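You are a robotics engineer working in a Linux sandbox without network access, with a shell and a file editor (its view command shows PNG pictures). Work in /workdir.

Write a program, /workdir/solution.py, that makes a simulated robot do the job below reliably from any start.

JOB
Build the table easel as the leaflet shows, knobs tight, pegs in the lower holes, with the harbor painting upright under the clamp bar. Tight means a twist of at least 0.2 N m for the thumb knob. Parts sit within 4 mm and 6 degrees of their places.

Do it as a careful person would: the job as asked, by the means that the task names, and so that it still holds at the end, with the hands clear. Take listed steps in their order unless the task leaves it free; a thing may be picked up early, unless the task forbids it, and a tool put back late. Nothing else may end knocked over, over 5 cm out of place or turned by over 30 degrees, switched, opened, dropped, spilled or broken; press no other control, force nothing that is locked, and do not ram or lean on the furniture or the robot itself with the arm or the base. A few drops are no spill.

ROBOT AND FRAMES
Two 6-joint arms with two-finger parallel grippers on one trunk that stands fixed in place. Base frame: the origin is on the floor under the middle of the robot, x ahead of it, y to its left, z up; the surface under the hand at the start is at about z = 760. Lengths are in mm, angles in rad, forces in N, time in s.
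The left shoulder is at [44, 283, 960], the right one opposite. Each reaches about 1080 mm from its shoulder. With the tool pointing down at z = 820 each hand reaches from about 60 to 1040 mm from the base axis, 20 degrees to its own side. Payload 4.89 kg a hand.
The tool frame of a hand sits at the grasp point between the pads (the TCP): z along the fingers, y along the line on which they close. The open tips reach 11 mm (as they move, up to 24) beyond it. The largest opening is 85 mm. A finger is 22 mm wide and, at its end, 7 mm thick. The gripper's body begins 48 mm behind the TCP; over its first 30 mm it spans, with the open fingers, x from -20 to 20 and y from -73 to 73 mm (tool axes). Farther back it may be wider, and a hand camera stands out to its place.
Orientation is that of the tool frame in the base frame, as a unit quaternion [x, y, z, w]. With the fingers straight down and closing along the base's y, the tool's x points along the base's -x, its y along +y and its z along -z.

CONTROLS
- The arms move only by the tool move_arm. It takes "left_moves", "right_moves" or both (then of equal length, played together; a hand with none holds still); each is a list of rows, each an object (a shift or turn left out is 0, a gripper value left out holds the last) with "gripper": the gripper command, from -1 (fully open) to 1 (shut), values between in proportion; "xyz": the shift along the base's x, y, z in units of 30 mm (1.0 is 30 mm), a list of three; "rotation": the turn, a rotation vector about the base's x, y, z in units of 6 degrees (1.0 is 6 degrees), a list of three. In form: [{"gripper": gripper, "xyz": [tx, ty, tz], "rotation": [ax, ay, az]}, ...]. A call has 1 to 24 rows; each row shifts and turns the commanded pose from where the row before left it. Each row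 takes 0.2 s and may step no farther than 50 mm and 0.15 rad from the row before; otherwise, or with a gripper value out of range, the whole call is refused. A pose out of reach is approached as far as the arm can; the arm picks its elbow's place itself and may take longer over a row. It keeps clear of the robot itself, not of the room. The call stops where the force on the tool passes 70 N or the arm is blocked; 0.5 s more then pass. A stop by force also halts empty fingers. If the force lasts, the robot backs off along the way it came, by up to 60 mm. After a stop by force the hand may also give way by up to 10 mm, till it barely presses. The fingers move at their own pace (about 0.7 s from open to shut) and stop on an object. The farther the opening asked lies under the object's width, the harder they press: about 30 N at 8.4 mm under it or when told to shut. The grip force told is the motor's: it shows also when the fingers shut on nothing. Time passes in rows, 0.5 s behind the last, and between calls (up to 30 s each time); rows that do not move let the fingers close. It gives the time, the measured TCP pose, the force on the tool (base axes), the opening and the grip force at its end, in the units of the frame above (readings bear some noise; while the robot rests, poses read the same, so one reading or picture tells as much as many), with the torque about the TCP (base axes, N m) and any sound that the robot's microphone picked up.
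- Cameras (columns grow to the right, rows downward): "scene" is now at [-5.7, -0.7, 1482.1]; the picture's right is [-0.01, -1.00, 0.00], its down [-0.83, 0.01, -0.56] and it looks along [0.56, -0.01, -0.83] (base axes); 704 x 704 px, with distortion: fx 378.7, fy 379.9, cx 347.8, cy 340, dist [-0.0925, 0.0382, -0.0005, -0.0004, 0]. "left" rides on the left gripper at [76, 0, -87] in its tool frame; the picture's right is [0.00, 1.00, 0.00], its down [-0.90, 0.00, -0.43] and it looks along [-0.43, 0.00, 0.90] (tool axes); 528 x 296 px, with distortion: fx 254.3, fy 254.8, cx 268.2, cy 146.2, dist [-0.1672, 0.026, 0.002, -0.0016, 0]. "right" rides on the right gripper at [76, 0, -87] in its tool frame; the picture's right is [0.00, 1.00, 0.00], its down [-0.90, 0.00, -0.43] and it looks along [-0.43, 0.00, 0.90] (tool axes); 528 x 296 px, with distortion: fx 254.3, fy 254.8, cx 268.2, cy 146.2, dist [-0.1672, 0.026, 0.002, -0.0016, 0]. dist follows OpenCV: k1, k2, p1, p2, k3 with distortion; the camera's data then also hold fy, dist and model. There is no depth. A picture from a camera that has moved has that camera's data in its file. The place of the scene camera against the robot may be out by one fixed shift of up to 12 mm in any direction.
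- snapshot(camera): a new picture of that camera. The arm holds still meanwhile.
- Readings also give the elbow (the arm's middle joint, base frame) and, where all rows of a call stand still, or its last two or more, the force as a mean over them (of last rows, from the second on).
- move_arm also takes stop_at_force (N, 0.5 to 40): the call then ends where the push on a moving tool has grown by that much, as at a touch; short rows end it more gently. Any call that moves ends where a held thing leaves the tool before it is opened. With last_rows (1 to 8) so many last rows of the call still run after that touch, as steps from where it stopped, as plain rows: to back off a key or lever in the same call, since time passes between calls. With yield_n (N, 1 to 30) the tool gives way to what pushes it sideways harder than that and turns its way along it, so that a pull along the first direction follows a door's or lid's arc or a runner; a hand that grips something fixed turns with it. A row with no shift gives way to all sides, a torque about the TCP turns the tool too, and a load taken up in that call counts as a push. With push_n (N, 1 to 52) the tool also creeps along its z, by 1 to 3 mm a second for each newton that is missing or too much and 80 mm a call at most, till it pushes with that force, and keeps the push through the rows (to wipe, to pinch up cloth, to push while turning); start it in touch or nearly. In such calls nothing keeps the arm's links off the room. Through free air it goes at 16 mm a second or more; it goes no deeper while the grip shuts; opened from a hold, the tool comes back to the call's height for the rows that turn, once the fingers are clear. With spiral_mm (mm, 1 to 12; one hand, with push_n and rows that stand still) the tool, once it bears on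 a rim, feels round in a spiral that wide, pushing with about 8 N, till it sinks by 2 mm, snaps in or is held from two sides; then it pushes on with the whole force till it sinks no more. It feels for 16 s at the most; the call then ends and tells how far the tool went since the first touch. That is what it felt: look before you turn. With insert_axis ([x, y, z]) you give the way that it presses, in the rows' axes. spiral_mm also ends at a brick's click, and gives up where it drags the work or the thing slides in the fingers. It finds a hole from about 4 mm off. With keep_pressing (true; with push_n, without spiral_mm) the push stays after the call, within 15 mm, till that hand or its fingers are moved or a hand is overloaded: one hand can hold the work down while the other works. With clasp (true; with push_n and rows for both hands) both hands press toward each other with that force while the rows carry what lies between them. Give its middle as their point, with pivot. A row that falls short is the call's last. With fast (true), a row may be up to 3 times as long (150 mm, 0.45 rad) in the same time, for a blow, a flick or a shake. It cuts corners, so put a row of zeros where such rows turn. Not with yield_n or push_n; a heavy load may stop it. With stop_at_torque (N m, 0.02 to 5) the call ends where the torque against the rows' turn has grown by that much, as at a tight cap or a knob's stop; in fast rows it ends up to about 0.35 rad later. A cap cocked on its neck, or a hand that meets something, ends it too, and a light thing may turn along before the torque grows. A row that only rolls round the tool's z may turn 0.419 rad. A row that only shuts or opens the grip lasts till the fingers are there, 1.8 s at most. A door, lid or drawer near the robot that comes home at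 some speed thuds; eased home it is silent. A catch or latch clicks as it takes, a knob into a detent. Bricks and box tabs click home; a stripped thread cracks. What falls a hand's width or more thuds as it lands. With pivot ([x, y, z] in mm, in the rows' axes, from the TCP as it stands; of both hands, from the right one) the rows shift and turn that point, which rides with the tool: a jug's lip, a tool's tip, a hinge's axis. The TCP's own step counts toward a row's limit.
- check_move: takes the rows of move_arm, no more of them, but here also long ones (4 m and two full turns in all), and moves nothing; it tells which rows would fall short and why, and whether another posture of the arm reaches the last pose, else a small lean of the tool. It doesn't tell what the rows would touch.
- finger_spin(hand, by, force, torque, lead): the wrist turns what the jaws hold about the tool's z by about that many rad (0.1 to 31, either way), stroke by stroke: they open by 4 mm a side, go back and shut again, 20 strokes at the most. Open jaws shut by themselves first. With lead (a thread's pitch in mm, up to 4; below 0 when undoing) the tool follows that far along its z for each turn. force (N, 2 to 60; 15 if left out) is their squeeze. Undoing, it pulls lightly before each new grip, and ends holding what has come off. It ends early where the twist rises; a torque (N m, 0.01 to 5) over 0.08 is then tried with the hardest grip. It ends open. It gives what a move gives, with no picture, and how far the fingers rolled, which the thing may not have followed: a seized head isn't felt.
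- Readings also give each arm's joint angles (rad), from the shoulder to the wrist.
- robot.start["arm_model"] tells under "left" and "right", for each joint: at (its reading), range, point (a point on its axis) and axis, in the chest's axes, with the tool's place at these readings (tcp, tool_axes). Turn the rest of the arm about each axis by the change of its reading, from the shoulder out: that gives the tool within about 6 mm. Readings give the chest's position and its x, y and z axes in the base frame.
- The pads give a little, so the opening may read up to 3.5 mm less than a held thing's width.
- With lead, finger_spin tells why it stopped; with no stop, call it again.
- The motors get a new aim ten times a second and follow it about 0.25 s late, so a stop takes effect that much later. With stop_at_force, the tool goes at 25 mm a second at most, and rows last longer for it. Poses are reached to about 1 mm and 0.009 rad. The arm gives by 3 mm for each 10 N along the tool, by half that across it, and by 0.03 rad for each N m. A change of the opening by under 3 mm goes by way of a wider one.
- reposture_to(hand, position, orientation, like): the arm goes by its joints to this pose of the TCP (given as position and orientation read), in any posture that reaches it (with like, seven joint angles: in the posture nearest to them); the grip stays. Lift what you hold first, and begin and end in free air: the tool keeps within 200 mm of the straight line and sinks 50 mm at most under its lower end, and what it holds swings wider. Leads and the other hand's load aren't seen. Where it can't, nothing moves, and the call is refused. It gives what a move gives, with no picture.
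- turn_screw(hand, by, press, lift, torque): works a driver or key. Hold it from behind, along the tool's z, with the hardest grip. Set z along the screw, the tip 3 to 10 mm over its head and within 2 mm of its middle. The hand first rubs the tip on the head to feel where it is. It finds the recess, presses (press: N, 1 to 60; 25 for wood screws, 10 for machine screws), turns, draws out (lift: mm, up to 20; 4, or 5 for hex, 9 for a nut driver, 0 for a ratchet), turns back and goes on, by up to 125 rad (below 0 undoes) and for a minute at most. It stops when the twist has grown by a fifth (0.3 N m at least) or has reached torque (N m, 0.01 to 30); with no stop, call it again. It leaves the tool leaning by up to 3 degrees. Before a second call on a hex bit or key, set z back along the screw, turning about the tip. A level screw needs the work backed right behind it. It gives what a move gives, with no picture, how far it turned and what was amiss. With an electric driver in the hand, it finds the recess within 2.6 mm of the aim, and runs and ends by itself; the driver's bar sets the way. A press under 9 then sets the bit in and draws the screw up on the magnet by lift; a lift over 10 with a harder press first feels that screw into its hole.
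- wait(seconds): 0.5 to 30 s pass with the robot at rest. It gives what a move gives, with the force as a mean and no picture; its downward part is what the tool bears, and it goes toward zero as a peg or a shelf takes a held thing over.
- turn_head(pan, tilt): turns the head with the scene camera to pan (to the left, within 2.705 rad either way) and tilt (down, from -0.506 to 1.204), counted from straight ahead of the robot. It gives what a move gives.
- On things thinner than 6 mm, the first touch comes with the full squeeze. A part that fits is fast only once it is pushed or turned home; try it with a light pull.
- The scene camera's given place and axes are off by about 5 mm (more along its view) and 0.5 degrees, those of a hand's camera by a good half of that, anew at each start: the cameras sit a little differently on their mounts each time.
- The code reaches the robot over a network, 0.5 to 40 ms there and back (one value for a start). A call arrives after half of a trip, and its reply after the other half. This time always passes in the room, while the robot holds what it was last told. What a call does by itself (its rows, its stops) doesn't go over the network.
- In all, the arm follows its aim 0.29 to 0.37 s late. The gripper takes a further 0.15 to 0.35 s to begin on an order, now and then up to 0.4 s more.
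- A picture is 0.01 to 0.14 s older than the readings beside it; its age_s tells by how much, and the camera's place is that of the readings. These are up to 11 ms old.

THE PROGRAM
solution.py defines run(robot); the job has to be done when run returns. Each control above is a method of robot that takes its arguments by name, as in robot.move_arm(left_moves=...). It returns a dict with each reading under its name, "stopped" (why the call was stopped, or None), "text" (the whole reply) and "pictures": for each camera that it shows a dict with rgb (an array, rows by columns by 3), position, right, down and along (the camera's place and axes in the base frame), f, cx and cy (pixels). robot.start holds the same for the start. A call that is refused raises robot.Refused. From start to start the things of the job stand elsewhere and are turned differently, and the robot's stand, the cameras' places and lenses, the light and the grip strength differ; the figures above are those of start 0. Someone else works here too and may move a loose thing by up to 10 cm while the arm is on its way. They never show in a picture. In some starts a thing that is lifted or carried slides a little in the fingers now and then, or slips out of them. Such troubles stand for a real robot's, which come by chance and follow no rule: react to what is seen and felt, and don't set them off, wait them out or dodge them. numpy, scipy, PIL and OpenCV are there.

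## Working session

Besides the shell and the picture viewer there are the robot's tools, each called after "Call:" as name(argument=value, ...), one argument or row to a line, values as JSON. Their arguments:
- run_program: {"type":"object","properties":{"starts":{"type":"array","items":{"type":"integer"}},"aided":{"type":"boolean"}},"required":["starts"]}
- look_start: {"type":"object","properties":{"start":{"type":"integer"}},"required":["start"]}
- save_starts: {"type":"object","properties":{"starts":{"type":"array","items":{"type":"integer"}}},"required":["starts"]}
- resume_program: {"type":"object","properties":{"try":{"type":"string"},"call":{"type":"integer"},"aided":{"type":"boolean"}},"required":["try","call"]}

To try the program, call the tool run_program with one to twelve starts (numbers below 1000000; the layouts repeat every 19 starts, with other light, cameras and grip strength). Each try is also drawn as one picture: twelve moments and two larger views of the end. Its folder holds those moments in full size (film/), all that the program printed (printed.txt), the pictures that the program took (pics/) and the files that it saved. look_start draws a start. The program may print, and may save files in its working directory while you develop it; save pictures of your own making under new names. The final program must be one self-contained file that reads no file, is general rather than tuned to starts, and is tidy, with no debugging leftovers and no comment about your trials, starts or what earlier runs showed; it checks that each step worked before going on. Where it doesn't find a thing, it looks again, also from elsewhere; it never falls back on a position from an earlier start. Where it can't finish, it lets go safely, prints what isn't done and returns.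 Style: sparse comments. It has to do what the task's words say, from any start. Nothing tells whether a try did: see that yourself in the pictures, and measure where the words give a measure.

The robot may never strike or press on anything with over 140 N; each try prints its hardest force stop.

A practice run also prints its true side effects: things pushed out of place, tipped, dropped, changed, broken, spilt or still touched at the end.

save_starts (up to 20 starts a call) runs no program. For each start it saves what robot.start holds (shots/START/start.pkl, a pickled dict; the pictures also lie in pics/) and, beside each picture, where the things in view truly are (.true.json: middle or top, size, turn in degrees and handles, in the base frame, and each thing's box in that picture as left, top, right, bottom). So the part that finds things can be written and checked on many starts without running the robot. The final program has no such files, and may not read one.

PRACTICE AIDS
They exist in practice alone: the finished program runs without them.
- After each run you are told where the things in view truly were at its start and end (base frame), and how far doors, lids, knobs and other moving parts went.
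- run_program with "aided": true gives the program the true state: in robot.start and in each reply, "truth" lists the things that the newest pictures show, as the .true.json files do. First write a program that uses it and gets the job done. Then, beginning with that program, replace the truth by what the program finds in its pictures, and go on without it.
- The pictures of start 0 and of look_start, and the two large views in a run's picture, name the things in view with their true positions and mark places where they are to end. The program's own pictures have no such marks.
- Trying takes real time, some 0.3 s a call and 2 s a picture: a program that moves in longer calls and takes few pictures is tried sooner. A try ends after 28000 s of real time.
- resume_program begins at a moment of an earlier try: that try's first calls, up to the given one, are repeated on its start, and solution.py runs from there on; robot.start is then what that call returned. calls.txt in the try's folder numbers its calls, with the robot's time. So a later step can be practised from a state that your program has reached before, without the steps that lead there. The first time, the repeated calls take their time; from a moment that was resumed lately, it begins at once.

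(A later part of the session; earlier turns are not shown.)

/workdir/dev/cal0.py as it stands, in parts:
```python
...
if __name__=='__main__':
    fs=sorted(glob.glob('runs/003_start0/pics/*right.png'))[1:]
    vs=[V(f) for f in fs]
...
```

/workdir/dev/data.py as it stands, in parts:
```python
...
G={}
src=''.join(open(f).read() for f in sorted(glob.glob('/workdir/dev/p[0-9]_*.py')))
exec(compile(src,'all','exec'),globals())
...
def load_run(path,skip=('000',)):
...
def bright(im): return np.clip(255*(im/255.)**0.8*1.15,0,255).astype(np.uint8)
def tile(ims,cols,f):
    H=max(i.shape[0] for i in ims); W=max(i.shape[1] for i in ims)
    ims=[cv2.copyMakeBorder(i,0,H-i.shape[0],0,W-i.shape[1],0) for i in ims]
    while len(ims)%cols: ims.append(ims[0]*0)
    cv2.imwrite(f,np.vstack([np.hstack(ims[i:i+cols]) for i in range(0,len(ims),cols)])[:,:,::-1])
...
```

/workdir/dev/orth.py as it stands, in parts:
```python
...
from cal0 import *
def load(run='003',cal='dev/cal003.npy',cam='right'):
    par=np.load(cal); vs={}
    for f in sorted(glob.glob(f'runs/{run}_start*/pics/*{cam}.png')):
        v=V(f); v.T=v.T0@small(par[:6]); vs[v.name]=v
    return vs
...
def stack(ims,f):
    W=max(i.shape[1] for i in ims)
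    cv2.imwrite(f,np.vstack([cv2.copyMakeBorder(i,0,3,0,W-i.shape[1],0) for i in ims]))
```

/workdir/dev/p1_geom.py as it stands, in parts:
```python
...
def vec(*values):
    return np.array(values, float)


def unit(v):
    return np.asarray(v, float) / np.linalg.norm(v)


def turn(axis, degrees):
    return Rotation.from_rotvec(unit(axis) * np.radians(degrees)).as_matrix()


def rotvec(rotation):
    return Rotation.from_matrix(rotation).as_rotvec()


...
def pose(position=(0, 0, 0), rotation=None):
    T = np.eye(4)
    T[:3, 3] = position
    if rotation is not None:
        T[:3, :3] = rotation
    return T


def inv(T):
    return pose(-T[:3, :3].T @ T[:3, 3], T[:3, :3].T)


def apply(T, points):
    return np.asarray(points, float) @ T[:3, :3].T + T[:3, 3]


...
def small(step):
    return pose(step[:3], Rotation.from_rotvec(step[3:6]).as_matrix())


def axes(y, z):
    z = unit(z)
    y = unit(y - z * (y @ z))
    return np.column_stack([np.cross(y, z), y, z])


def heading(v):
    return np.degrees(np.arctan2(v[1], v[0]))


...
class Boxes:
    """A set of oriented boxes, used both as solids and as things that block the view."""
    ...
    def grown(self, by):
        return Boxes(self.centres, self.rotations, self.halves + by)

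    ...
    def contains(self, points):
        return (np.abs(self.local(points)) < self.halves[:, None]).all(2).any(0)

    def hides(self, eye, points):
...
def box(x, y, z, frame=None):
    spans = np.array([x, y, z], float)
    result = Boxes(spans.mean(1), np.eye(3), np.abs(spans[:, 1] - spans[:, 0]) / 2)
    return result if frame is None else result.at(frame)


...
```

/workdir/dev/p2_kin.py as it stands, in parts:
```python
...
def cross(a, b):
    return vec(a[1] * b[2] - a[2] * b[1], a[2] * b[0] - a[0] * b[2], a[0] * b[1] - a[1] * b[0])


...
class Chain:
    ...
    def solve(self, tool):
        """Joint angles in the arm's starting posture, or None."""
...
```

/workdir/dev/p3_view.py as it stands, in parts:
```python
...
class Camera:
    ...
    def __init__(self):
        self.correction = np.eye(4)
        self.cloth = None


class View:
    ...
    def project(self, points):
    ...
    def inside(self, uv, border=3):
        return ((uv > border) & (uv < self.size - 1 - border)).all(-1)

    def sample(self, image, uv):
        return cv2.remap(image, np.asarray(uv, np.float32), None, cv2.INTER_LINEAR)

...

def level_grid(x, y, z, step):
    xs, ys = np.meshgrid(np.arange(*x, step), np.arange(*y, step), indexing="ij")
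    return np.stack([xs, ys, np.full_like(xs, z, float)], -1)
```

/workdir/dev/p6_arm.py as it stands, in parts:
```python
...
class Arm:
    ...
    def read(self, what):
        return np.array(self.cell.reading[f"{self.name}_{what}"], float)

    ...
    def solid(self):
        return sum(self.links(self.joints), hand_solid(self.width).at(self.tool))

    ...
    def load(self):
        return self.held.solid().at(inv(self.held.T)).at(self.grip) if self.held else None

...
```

```bash
cd /workdir; python3 - <<'EOF'
s=open('dev/p3_view.py').read()
s=s.replace('''        self.cloth = None
''','''        self.cloth = vec(0.0, -0.17)
''')
s=s.replace('''

def level_grid(''','''
    def tones(self):
        """Redness and blueness as log ratios to green, and log brightness against the light things nearby."""
        if "tones" not in self.maps:
            logs = np.log(cv2.GaussianBlur(self.rgb, (0, 0), 0.7) + 4)
            red, green, blue = logs.transpose(2, 0, 1)
            light = cv2.dilate(cv2.medianBlur(self.rgb[..., 1].astype(np.uint8), 9), np.ones((41, 41)))
            level = np.log(cv2.blur(np.minimum(light, np.percentile(light, 70)).astype(np.float32), (41, 41)) + 4)
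            self.maps["tones"] = red - green, blue - green, green - level
        return self.maps["tones"]

    def likeness(self, colour):
        key = (colour, *self.camera.cloth)
        if key not in self.maps:
            red, blue, light = self.tones()
            self.maps[key] = COLOURS[colour](red - self.camera.cloth[0], blue - self.camera.cloth[1],
                                             light).astype(np.float32)
        return self.maps[key]


def ramp(value, low, high):
    return np.clip((value - low) / (high - low), 0, 1)


COLOURS = {
    "wood": lambda r, b, v: (ramp(r, 0.06, 0.12) * ramp(r, 0.40, 0.32) * ramp(b, -0.03, -0.10)
                             * ramp(b + r, -0.24, -0.15) * ramp(b + r, 0.14, 0.07) * ramp(v, -1.5, -1.1)),
    "walnut": lambda r, b, v: (ramp(r, 0.03, 0.10) * ramp(r, 0.58, 0.46) * ramp(b + r, -0.01, 0.06)
                               * ramp(b + r, 0.42, 0.32) * ramp(v, -0.1, -0.35)),
    "black": lambda r, b, v: ramp(r, 0.14, 0.06) * ramp(r, -0.2, -0.13) * ramp(b, -0.06, 0.03) * ramp(v, -0.45, -0.75),
    "grey": lambda r, b, v: ramp(np.hypot(r + 0.06, b - 0.13), 0.1, 0.05) * ramp(v, -1.1, -0.8),
    "white": lambda r, b, v: ramp(np.hypot(r, b - 0.06), 0.16, 0.1) * ramp(v, -0.5, -0.25),
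    "paint": lambda r, b, v: np.maximum(ramp(r, -0.1, -0.18) * ramp(v, -0.9, -0.6), ramp(b, 0.17, 0.24)),
    "print": lambda r, b, v: ramp(r, 0.35, 0.5),
    "any": lambda r, b, v: np.ones_like(r),
}


def level_grid(''')
open('dev/p3_view.py','w').write(s)
EOF
cat > dev/p4_shape.py <<'EOF'


# ---------------------------------------------------------------- shapes of the parts

CORNER, ROUND, RIM, LINE = range(4)
POST_X, POST_LENGTH, PEG_HOLE, STUD_X = 45.0, 240.0, 66.0, 108.0
BASE_TOP, STUD_TOP, FLANGE, LEAN = 18.0, 21.0, 12.0, 10.0
LEANING = pose((0, 0, 12), turn(X, -LEAN))
HALF_TURN = pose(rotation=turn(Z, 180))


class Shape:
    """A part as boxes, with points along the edges that show in a picture and points on its faces."""

    def __init__(self, colour, spacing=5.0):
        self.colour, self.spacing = colour, spacing
        self.solid, self.opaque = Boxes(), Boxes()
        self.records, self.faces = [], []

    def edge(self, a, b, first, second, kind=CORNER, widths=(99, 99), colour=None, frame=np.eye(4), spacing=None):
        a, b = np.asarray(a, float), np.asarray(b, float)
        length = np.linalg.norm(b - a)
        count = max(1, round(length / (spacing or self.spacing)))
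        R = frame[:3, :3]
        for s in (np.arange(count) + 0.5) / count:
            self.records.append([*apply(frame, a + (b - a) * s), *R @ unit(b - a), *R @ first, *R @ second, *widths,
                                 length / count, kind, list(COLOURS).index(colour or self.colour)])

    def block(self, x, y, z, frame=np.eye(4), along=(0, 1, 2), colour=None):
        spans, E = np.array([x, y, z], float), np.eye(3)
        self.solid += box(x, y, z, frame)
        self.opaque += box(x, y, z, frame).grown(-0.3)
        for k in range(3):
            i, j = (k + 1) % 3, (k + 2) % 3
            for si, sj in itertools.product((0, 1), repeat=2):
                corner = spans[i, si] * E[i] + spans[j, sj] * E[j]
                if k in along:
                    self.edge(corner + spans[k, 0] * E[k], corner + spans[k, 1] * E[k], (2 * si - 1) * E[i],
                              (2 * sj - 1) * E[j], widths=np.ptp(spans, axis=1)[[j, i]], colour=colour, frame=frame,
                              spacing=min(self.spacing, np.ptp(spans[k]) / 4))
            us, vs = (np.linspace(*spans[n], 2 * max(1, int(np.ptp(spans[n]) / 12)) + 1)[1::2] for n in (i, j))
            for side, u, v in itertools.product((0, 1), us, vs):
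                point = u * E[i] + v * E[j] + spans[k, side] * E[k]
                self.faces.append([*apply(frame, point), *frame[:3, :3] @ E[k] * (2 * side - 1)])

    def rod(self, frame, radius, span, caps=(0, 1), colour=None):
        """A cylinder along the frame's z."""
        self.solid += box((-radius, radius), (-radius, radius), span, frame)
        for a, b in ((0.9, 0.4), (0.68, 0.68), (0.4, 0.9)):
            self.opaque += box((-a * radius, a * radius), (-b * radius, b * radius), span, frame).grown(-0.3)
        spokes = [turn(Z, angle) @ X for angle in range(0, 390, 15)]
        for before, spoke, after in zip(spokes, spokes[1:], spokes[2:]):
            self.edge(spoke * radius + (span[0] + 1) * Z, spoke * radius + (span[1] - 1) * Z, unit(before + spoke),
                      unit(spoke + after), ROUND, colour=colour, frame=frame, spacing=2.5)
            self.faces.append([*apply(frame, spoke * radius + np.mean(span) * Z), *frame[:3, :3] @ spoke])
            for end in caps:
                self.edge(spoke * radius + span[end] * Z, after * radius + span[end] * Z, (2 * end - 1) * Z,
                          unit(spoke + after), widths=(2 * radius, np.ptp(span)), colour=colour, frame=frame)

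    def opening(self, frame, outline, kind=RIM):
        """A hole's outline, counter-clockwise in the frame's x and y, on a face whose normal is the frame's z."""
        points = [vec(x, y, 0) for x, y in outline]
        for a, b in zip(points, points[1:] + points[:1]):
            self.edge(a, b, Z, cross(Z, unit(b - a)), kind, frame=frame, spacing=3.0 if kind == RIM else 6.0)

    def finish(self, rests=((0, 0, 1),), twin=False):
        data = np.array(self.records)
        step = 0.4 * (data[:, 6:9] - data[:, 9:12])
        merged = self.opaque.grown(0.3).contains(data[:, :3] + step) | self.opaque.grown(0.3).contains(data[:, :3] - step)
        data = data[~merged | (data[:, 15] != CORNER)]
        self.points, self.tangents, self.first, self.second = np.split(data[:, :12], 4, axis=1)
        self.widths, self.lengths, self.kinds, self.colours = data[:, 12:14], *data[:, 14:].T
        self.faces = np.array(self.faces)
        corners = self.solid.corners()
        self.low, self.high = corners.min(0), corners.max(0)
        self.middle = (self.low + self.high) / 2
        self.rests, self.twin = np.array(rests, float), twin
        return self


def rectangle(width, depth):
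    return [(-width / 2, -depth / 2), (width / 2, -depth / 2), (width / 2, depth / 2), (-width / 2, depth / 2)]


def circle(radius, count=12):
    return [(radius * np.cos(a), radius * np.sin(a)) for a in np.arange(count) * 2 * np.pi / count]


def facing(position, normal):
    return pose(position, axes(np.roll(np.abs(normal), 2), normal))
EOF
cat > dev/shapes_par.py <<'EOF'
def mortises(shape,frame,z,normal,x=45,size=(23.4,15.4)):
    for side in (-1,1):
        shape.opening(frame@pose((side*x,0,z),np.eye(3) if normal>0 else turn(X,180)),rectangle(*size))
def make_base(p):
    s=Shape('wood',7)
    s.block((-130,130),(p['y0'],p['y0']+170),(-p['t'],0))
    for side in(-1,1): s.rod(pose((side*p['sx'],0,0)),p['sr'],(0,p['sh']),caps=(1,),colour='any')
    arc=[(p['gx']+p['gr']*np.cos(a),p['gr']*np.sin(a)) for a in np.linspace(-np.pi/2,np.pi/2,7)]
    s.opening(pose((0,p['gy'],0)),arc+[(-x,-y) for x,y in arc],LINE)
    return s.finish()
def make_rail(p):
    s=Shape('wood')
    s.block((-p['L'],p['L']),(p['y0'],p['y1']),(0,p['t']))
    F=pose((0,p['by'],12),turn(X,-p['lean']))
    s.block((-p['bx'],p['bx']),(-15,15),(-2,p['bh']),F)
    mortises(s,F@pose((0,p['my'],0)),p['bh'],1,p['mx'],(p['mw'],p['md']))
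    for side in(-1,1): s.opening(pose((side*p['sx'],0,p['t'])),circle(p['r']))
    return s.finish()
def make_post(p):
    s=Shape('wood')
    s.block((-p['w'],p['w']),(-p['d'],p['d']),(3,237),along=(2,))
    s.block((-9,9),(-5,5),(120-p['L'],120+p['L']),along=(0,1))
    for z in(p['h0'],p['h1']):
        for side in(-1,1): s.opening(facing((0,7*side,z),Y*side),circle(p['r']))
    return s.finish()
def make_ledge(p):
    s=Shape('wood')
    s.block((-p['L'],p['L']),(p['y0'],p['y1']),(0,p['t']))
    s.block((-p['L'],p['L']),(p['y0'],p['y0']+p['lw']),(p['t']-1,p['lh']))
    mortises(s,np.eye(4),p['t'],1,p['mx'],(p['mw'],p['md']))
    return s.finish()
def make_clamp(p):
    s=Shape('walnut')
    s.block((-p['L'],p['L']),(p['y0'],p['y1']),(0,p['t']))
    s.block((-p['L'],p['L']),(p['y0'],p['y0']+7),(p['lh'],1))
    mortises(s,np.eye(4),p['t'],1,p['mx'],(p['mw'],p['md']))
    return s.finish()
def make_peg(p):
    s=Shape('walnut'); F=facing((0,0,0),Y)
    s.rod(F,p['R'],(-p['H'],0)); s.rod(F,p['r'],(0,p['h']),caps=(1,))
    return s.finish()
def make_knob(p):
    s=Shape('black'); s.rod(np.eye(4),p['R'],(p['z0'],p['z1'])); s.rod(np.eye(4),p['r'],(0,p['z0']),caps=(0,))
    return s.finish()
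def make_top(p):
    s=Shape('wood'); s.block((-p['L'],p['L']),(-p['w'],p['w']),(0,p['t'])); return s.finish()
EOF
cat > dev/p5_fit.py <<'EOF'


# ---------------------------------------------------------------- fitting a shape to pictures

CHANNELS = np.array([[0.3, 0.5, 0.2], [2.0, -2.0, 0.0], [0.0, -1.6, 1.6]], np.float32).T


def edge_evidence(shape, T, view, blockers, reach):
    """Looks across each visible edge point for steps in colour; offsets are in pixels, outward."""
    eye = apply(inv(T), view.eye)
    sight = eye - shape.points
    distance = np.linalg.norm(sight, axis=1)
    sight /= distance[:, None]
    pixel = distance / view.K[0, 0]
    turned = np.column_stack([(sight * shape.first).sum(1), (sight * shape.second).sum(1)])
    outline = (turned[:, 0] > 0) != (turned[:, 1] > 0)
    crease = (turned * shape.widths > 4 * pixel[:, None]).all(1)
    across = np.cross(shape.tangents, sight)
    seen = np.select([shape.kinds == CORNER, shape.kinds == ROUND], [outline | crease, outline], turned[:, 0] > 0.3)
    i = np.flatnonzero(seen & (np.linalg.norm(across, axis=1) > 0.4))
    i = i[view.inside(view.project(apply(T, shape.points[i])), 5)]
    i = i[~shape.opaque.hides(eye, shape.points[i] + 0.3 * (shape.first[i] + shape.second[i]))]
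    i = i[~(view.blockers + blockers).hides(view.eye, apply(T, shape.points[i] + 2.5 * sight[i]))]
    if len(i) < 3:
        return None
    points, pixel, kinds = shape.points[i], pixel[i], shape.kinds[i]
    across = across[i] / np.linalg.norm(across[i], axis=1)[:, None]
    outward = shape.second[i] + shape.first[i] * (kinds < RIM)[:, None]
    across *= np.sign((across * outward).sum(1))[:, None]
    along = shape.tangents[i] * np.minimum(shape.lengths[i] / 3, 2 * pixel)[:, None]
    uv, uv_out, uv_on = view.project(apply(T, np.stack([points, points + across * pixel[:, None], points + along])))
    offsets = np.arange(-reach - 2.5, reach + 2.6, 0.5)
    line = uv[:, None] + (uv_out - uv)[:, None] * offsets[:, None]
    profile = sum(view.sample(view.rgb, line + k * (uv_on - uv)[:, None]) for k in (-1, 0, 1)) @ CHANNELS / 3
    like = np.zeros(line.shape[:2], np.float32)
    for colour in np.unique(shape.colours[i]):
        these = shape.colours[i] == colour
        like[these] = view.sample(view.likeness(list(COLOURS)[int(colour)]), line[these])
    change = profile[:, 4:] - profile[:, :-4]
    slope = np.linalg.norm(change, axis=2) / (profile[:, :, 0].mean(1, keepdims=True) + 10)
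    before, here, after = slope[:, 2:-4], slope[:, 3:-3], slope[:, 4:-2]
    at = offsets[5:-5] + 0.25 * (before - after) / np.minimum(before + after - 2 * here, -1e-6)
    strength = ((here >= before) & (here > after)) * here ** 2 / (here ** 2 + 0.12 ** 2)
    within, beyond = 0.1 + 0.9 * like[:, :-10], like[:, 10:]
    role = np.where(kinds == CORNER, np.where(outline[i], ROUND, CORNER), kinds)[:, None]
    strength *= np.select([role == ROUND, role == RIM, role == CORNER],
                          [within * (1 - 0.3 * beyond), within * np.where(change[:, 3:-3, 0] < 0, 1, 0.5),
                           0.8 * within * beyond], 0.8)
    levers = np.hstack([across, np.cross(points - shape.middle, across)]) / pixel[:, None]
    return levers, np.clip(at, -reach - 1, reach + 1), strength, role[:, 0], shape.lengths[i] / pixel, points


class Fit:
    """A shape's pose as found in pictures, with how well they bear it out."""

    def __init__(self, shape, start, views, blockers=Boxes(), spread=(8, 8, 8, 8, 8, 8), reaches=(8, 4, 2.5)):
        """spread is the doubt in start, in mm along and degrees about the shape's own axes."""
        self.shape, self.T = shape, start
        self.support = self.rims = self.merit = self.length = 0.0
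        prior = np.diag(1 / np.r_[spread[:3], np.radians(spread[3:])] ** 2)
        self.information = prior
        middle = pose(shape.middle)
        for reach in reaches:
            found = [e for e in (edge_evidence(shape, self.T, v, blockers, reach) for v in views) if e]
            if not found:
                return
            levers, at, strength, role, lengths, _ = (np.concatenate(column) for column in zip(*found))
            moved = inv(start @ middle) @ self.T @ middle
            moved, step = np.r_[moved[:3, 3], rotvec(moved[:3, :3])], np.zeros(6)
            trust = np.minimum(lengths / 4, 1) * np.choose(role.astype(int), [0.4, 1, 1.5, 0.7])
            for blur in np.geomspace(reach / 1.8, max(0.7, reach / 5), 7):
                near = strength * np.exp(-0.5 * ((at - (levers @ step)[:, None]) / blur) ** 2)
                total = near.sum(1) + 1e-9
                weights = trust * total / (total + 0.2) / max(1.0, blur) ** 2
                self.information = levers.T @ (levers * weights[:, None]) + prior
                step = np.linalg.solve(self.information, levers.T @ (weights * (near * at).sum(1) / total) - prior @ moved)
            self.T = self.T @ middle @ small(step) @ inv(middle)
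        match = (strength * np.exp(-0.5 * (at - (levers @ step)[:, None]) ** 2)).max(1)
        firm = role != CORNER
        self.length = lengths[firm].sum()
        self.support = (match * lengths)[firm].sum() / max(self.length, 1e-6)
        self.rims = ((match - 0.35) * lengths)[role >= RIM].sum()
        self.merit = ((match - 0.3) * lengths)[role == ROUND].sum() + 2 * self.rims

    @property
    def doubt(self):
        return np.sqrt(np.diag(np.linalg.inv(self.information))) * np.repeat([1, 180 / np.pi], 3)
EOF
cat >> dev/data.py <<'EOF'
def overlay(v,items,blockers=Boxes(),sc=4,pad=25,crop=True):
    im=cv2.resize(bright(v.rgb),None,fx=sc,fy=sc,interpolation=cv2.INTER_CUBIC); U=[]
    for shape,T in items:
        e=edge_evidence(shape,T,v,blockers,2.5)
        if e is None: continue
        uv=(v.project(apply(T,e[5]))+.5)*sc-.5; U.append(uv)
        m=(e[2]*np.exp(-.5*e[1]**2)).max(1)
        for p,k in zip(uv,m): cv2.circle(im,tuple(np.round(p*16).astype(int)),max(12,int(4.5*sc)),(0,255,0) if k>.4 else (255,0,255),-1,cv2.LINE_AA,4)
    if U and crop:
        U=np.vstack(U); a=np.maximum(U.min(0)-pad,0).astype(int); b=(U.max(0)+pad).astype(int); im=im[a[1]:b[1],a[0]:b[0]]
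    return np.ascontiguousarray(im[::-1,::-1])
EOF
cat > dev/dims.py <<'EOF'
import sys; sys.path.insert(0,'/workdir/dev')
from data import *
exec(open('/workdir/dev/shapes_par.py').read())
np.set_printoptions(precision=2,suppress=True,linewidth=200)
cams,vs=load_run('runs/003_start0'); cams['right'].correction=small(np.load('dev/cal003.npy')[:6])
V={v.name:v for v in vs}
Rz=lambda a:turn(Z,a)
lie=Rz(-92)@np.column_stack([-Y,-Z,X])
jobs={
'base':(make_base,dict(y0=-85,t=18,sx=108,sr=3,sh=21,gx=88,gr=11,gy=-58),pose((660,-2,778),Rz(-81)),['083','087','092','054','073','111','097']),
'rail':(make_rail,dict(L=124,y0=-20,y1=20,t=12,by=-1,lean=10,bx=66,bh=41,my=0,mx=45,mw=23,md=15,sx=108,r=3.6),pose((751.5,318,768),Rz(-92)),['111','115','120','125','102','106']),
'post':(make_post,dict(w=11,d=7,L=120,h0=66,h1=88,r=4.2),pose((572,324,783),lie)@pose((0,0,-120)),['111','115','120','125','102','106']),
'ledge':(make_ledge,dict(L=95,y0=-30,y1=15,t=16,lw=8,lh=23,mx=45,mw=23.4,md=15.4),pose((692.5,320,776),Rz(-92)),['111','115','120','125','102','106']),
'clamp':(make_clamp,dict(L=72,y0=-26,y1=15,t=14,lh=-6,mx=45,mw=23.4,md=15.4),pose((647.5,-250,776),Rz(-90)),['054','059','064','069','073','078','007','030']),
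'peg':(make_peg,dict(R=7.5,H=18,r=4,h=24),pose((618,-364,775.5),Rz(-90)),['035','040','045','050','054']),
'knob':(make_knob,dict(R=13,z0=10,z1=21,r=8),pose((644,-480,760)),['035','045','050','007','012','016','030']),
'top':(make_top,dict(L=68,w=14,t=22),pose((583,-250,776),Rz(-90)),['054','059','064','069','050','078','007','030']),
}
ims=[]
for n in sys.argv[1:] or jobs:
    make,p,T,names=jobs[n]; views=[V[k] for k in names]; p={k:float(x) for k,x in p.items()}
    for it in range(5):
        s=make(p); T=Fit(s,T,views,reaches=(5,3) if it==0 else (2.5,),spread=(5,5,5,3,3,.01 if n=='knob' else 3)).T
        # numeric derivative of each sample with respect to the dimensions
        from scipy.spatial import cKDTree
        A=[];B=[];W=[]
        alts=[make({**p,k:p[k]+.01}) for k in p]
        for v in views:
            e=edge_evidence(s,T,v,Boxes(),4)
            if e is None: continue
            lev,at,st,role,ln,P=e
            J=[((a.points[cKDTree(a.points).query(P)[1]]-P)/.01) for a in alts]
            J=np.column_stack([(np.where(np.abs(j).max(1,keepdims=True)<5,j,0)*lev[:,:3]).sum(1) for j in J])
            near=st*np.exp(-.5*(at/(2 if it<2 else 1))**2); tot=near.sum(1)+1e-9
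            A.append(np.hstack([lev,J])); B.append((near*at).sum(1)/tot); W.append(tot/(tot+.2))
        A=np.vstack(A);B=np.concatenate(B);W=np.concatenate(W)
        x=np.linalg.solve(A.T@(A*W[:,None])+np.diag([.3]*3+[100]*3+[.5]*len(p)),A.T@(W*B))
        T=T@pose(s.middle)@small(x[:6])@pose(-s.middle)
        for k,d in zip(p,x[6:]): p[k]+=d
    s=make(p); f=Fit(s,T,views,reaches=(2.5,))
    print(n,{k:round(float(x),2) for k,x in p.items()},f.T[:3,3],f.T[2,:3]*57.3,round(heading(f.T[:3,0]),2),round(f.support,2))
    for v in views[:2]:
        im=overlay(v,[(s,f.T)],sc=8 if n in('peg','knob') else 3); k=min(1,600/max(im.shape[:2])); ims.append(cv2.resize(im,None,fx=k,fy=k,interpolation=cv2.INTER_AREA))
tile(ims,4 if len(ims)>4 else 2,'pics/m.png')
EOF
time python3 dev/dims.py
```

```text
base {'y0': -85.04, 't': 16.97, 'sx': 105.15, 'sr': 2.35, 'sh': 18.52, 'gx': 89.97, 'gr': 11.33, 'gy': -58.09} [660.13  -2.5  779.26] [ 0.04  0.1  57.3 ] -80.66 0.69
rail {'L': 123.66, 'y0': -18.64, 'y1': 20.0, 't': 12.87, 'by': -2.08, 'lean': 13.23, 'bx': 65.96, 'bh': 41.85, 'my': -1.13, 'mx': 44.9, 'mw': 22.1, 'md': 13.48, 'sx': 104.9, 'r': 3.38} [751.45 316.72 766.38] [-0.02  1.28 57.29] -92.09 0.76
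post {'w': 10.63, 'd': 6.86, 'L': 119.91, 'h0': 66.3, 'h1': 88.28, 'r': 4.12} [576.15 443.66 781.94] [ -1.46 -57.28   0.08] 177.92 0.84
ledge {'L': 94.85, 'y0': -29.51, 'y1': 15.47, 't': 14.96, 'lw': 8.88, 'lh': 22.8, 'mx': 44.89, 'mw': 23.45, 'md': 14.78} [692.93 318.89 775.92] [-0.04  0.9  57.29] -92.12 0.79
clamp {'L': 71.84, 'y0': -25.28, 'y1': 14.95, 't': 13.2, 'lh': -5.68, 'mx': 44.96, 'mw': 23.64, 'md': 15.1} [ 647.93 -251.04  775.65] [-0.02 -0.23 57.3 ] -90.12 0.64
peg {'R': 7.12, 'H': 17.54, 'r': 3.6, 'h': 23.34} [ 618.03 -364.94  775.24] [ 2.15 -0.41 57.26] -90.04 0.69
knob {'R': 12.81, 'z0': 7.11, 'z1': 19.87, 'r': 8.52} [ 642.81 -480.35  760.34] [-4.14  4.31 56.99] 4.26 0.54
top {'L': 68.08, 'w': 13.73, 't': 21.92} [ 582.76 -250.89  775.8 ] [ 0.05 -0.7  57.3 ] -90.07 0.75
real	0m23.763s
user	0m23.306s
sys	0m0.509s
```

View /workdir/pics/m.png

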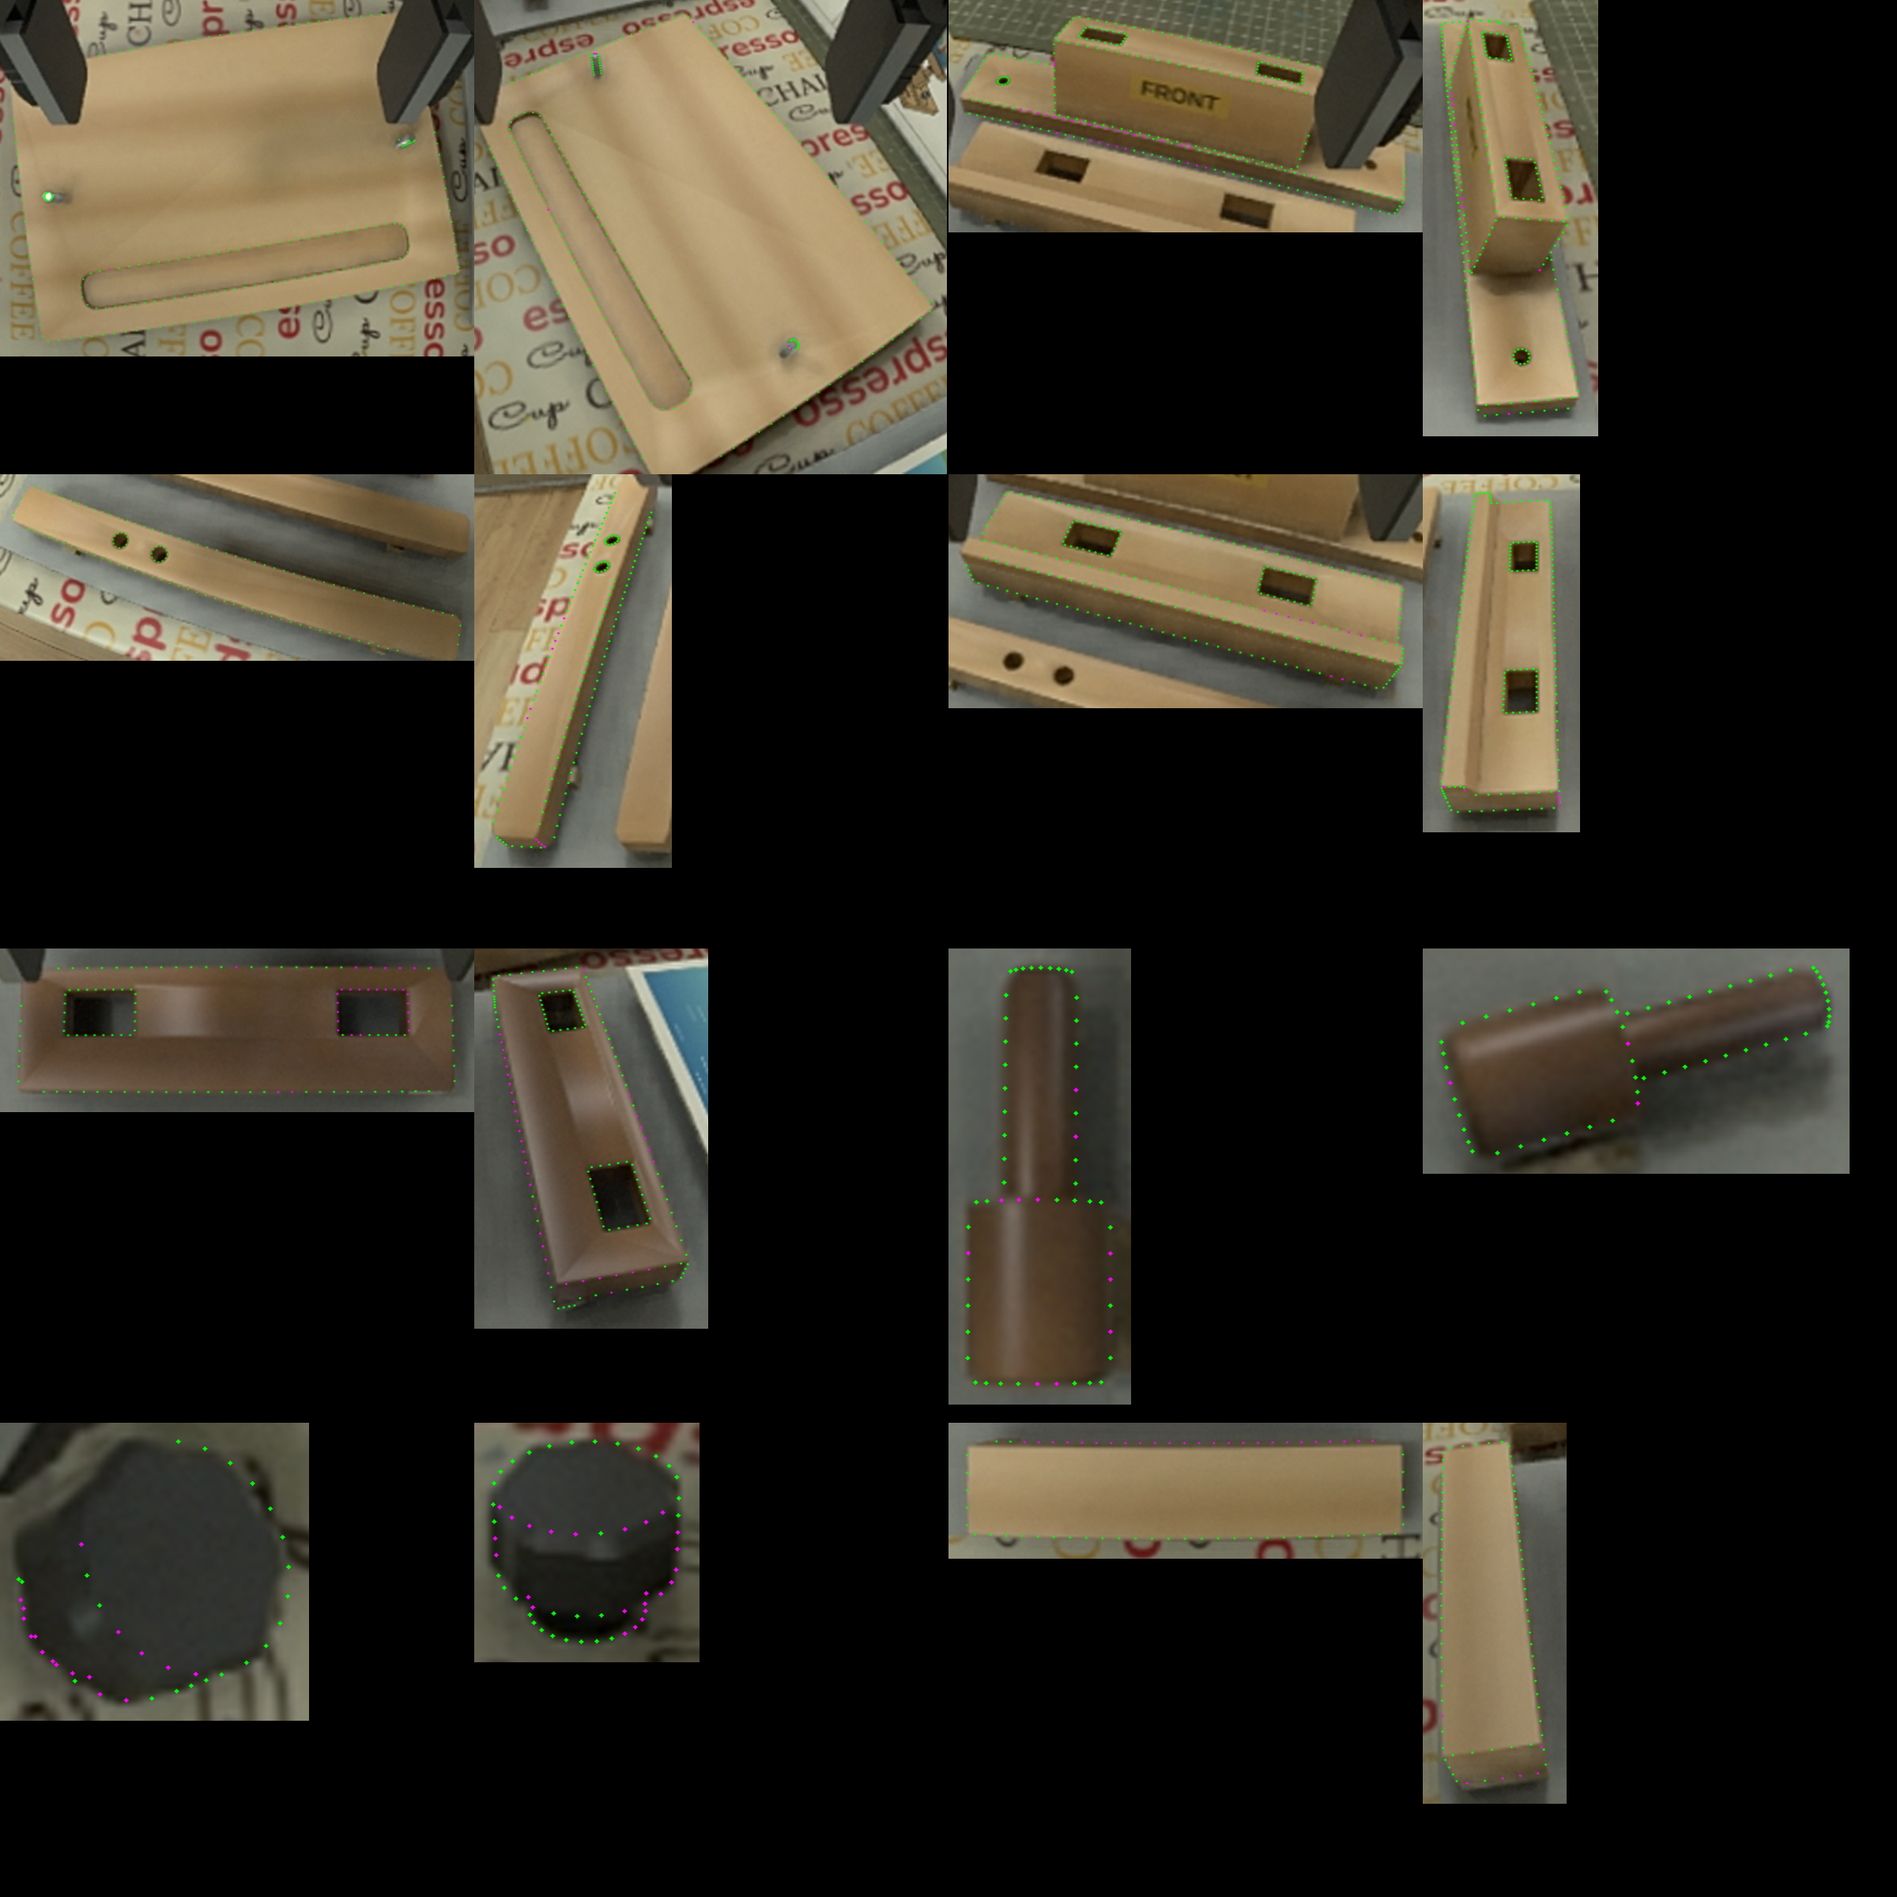

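```bash
cd /workdir
python3 - <<'EOF'
import sys; sys.path.insert(0,'dev')
from data import *
def plane(v,T,ur,wr,sc=2.2,tick=20):
    us=np.arange(ur[0],ur[1],1/sc); ws=np.arange(wr[1],wr[0],-1/sc)
    G=apply(T,us[None,:,None]*X+ws[:,None,None]*Y)
    im=bright(v.sample(v.rgb,v.project(G))).copy()
    for t in range(int(np.ceil(ur[0]/tick))*tick,int(ur[1]),tick):
        x=int(round((t-ur[0])*sc)); cv2.line(im,(x,0),(x,8),(0,0,255)); cv2.putText(im,str(t),(x-10,20),0,.36,(0,0,255),1)
    for t in range(int(np.ceil(wr[0]/tick))*tick,int(wr[1]),tick):
        y=int(round((wr[1]-t)*sc)); cv2.line(im,(0,y),(8,y),(0,0,255)); cv2.putText(im,str(t),(10,y+4),0,.36,(0,0,255),1)
    return im
cams,vs=load_run('runs/005_start11')
a=plane(vs[2],pose((678,-250,776),turn(Z,-90)),(-150,150),(-130,130))
cams,vs=load_run('runs/005_start16')
b=plane(vs[8],pose((728,300,776),turn(Z,-90)),(-150,150),(-130,130))
sc=vs[0]; c=bright(sc.rgb)[100:480,330:704].copy()
for y,col in((-700,(255,0,0)),(-800,(0,255,0)),(-900,(0,0,255))):
  for z in (0,760,900):
    P=np.array([[x,y+0,z] for x in range(300,1500,30)],float)
    for p in sc.project(P)-[330,100]: cv2.circle(c,tuple(p.astype(int)),1,col,-1)
tile([a,b,cv2.resize(c,None,fx=1.5,fy=1.5)],3,'pics/m.png')
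EOF
```

```text
(no output)
```

View /workdir/pics/m.png

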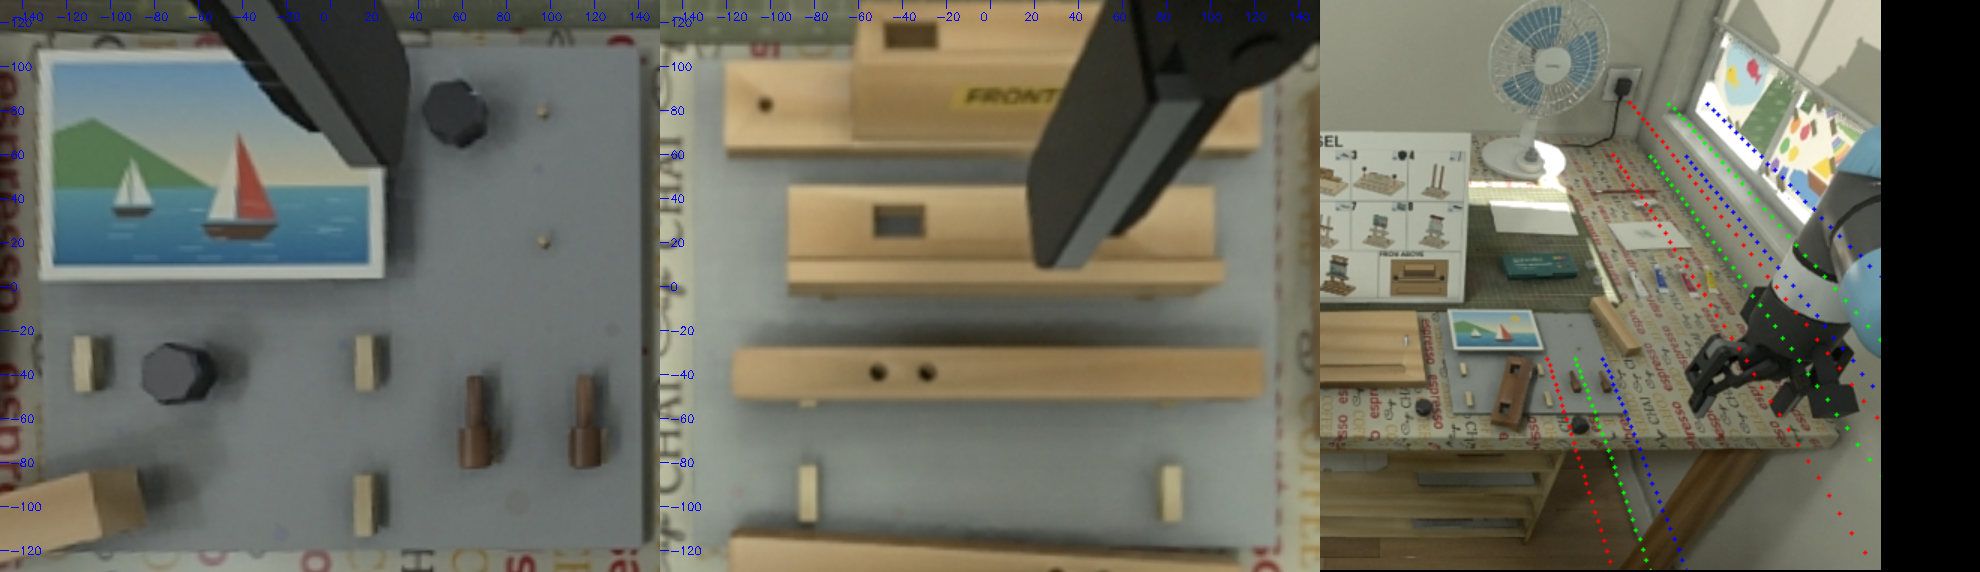

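```bash
cd /workdir; ls dev; wc -l dev/*.py
```

```text
base0.py
cal0.py
cal003.npy
data.py
dims.py
fake.py
mont.py
orth.py
p1_geom.py
p2_kin.py
p3_view.py
p4_shape.py
p5_fit.py
p6_arm.py
shapes_par.py
x_survey.py
   34 dev/base0.py
   70 dev/cal0.py
   38 dev/data.py
   44 dev/dims.py
   22 dev/fake.py
   17 dev/mont.py
   19 dev/orth.py
  162 dev/p1_geom.py
  126 dev/p2_kin.py
  104 dev/p3_view.py
   90 dev/p4_shape.py
   87 dev/p5_fit.py
  176 dev/p6_arm.py
   46 dev/shapes_par.py
   28 dev/x_survey.py
 1063 total
```

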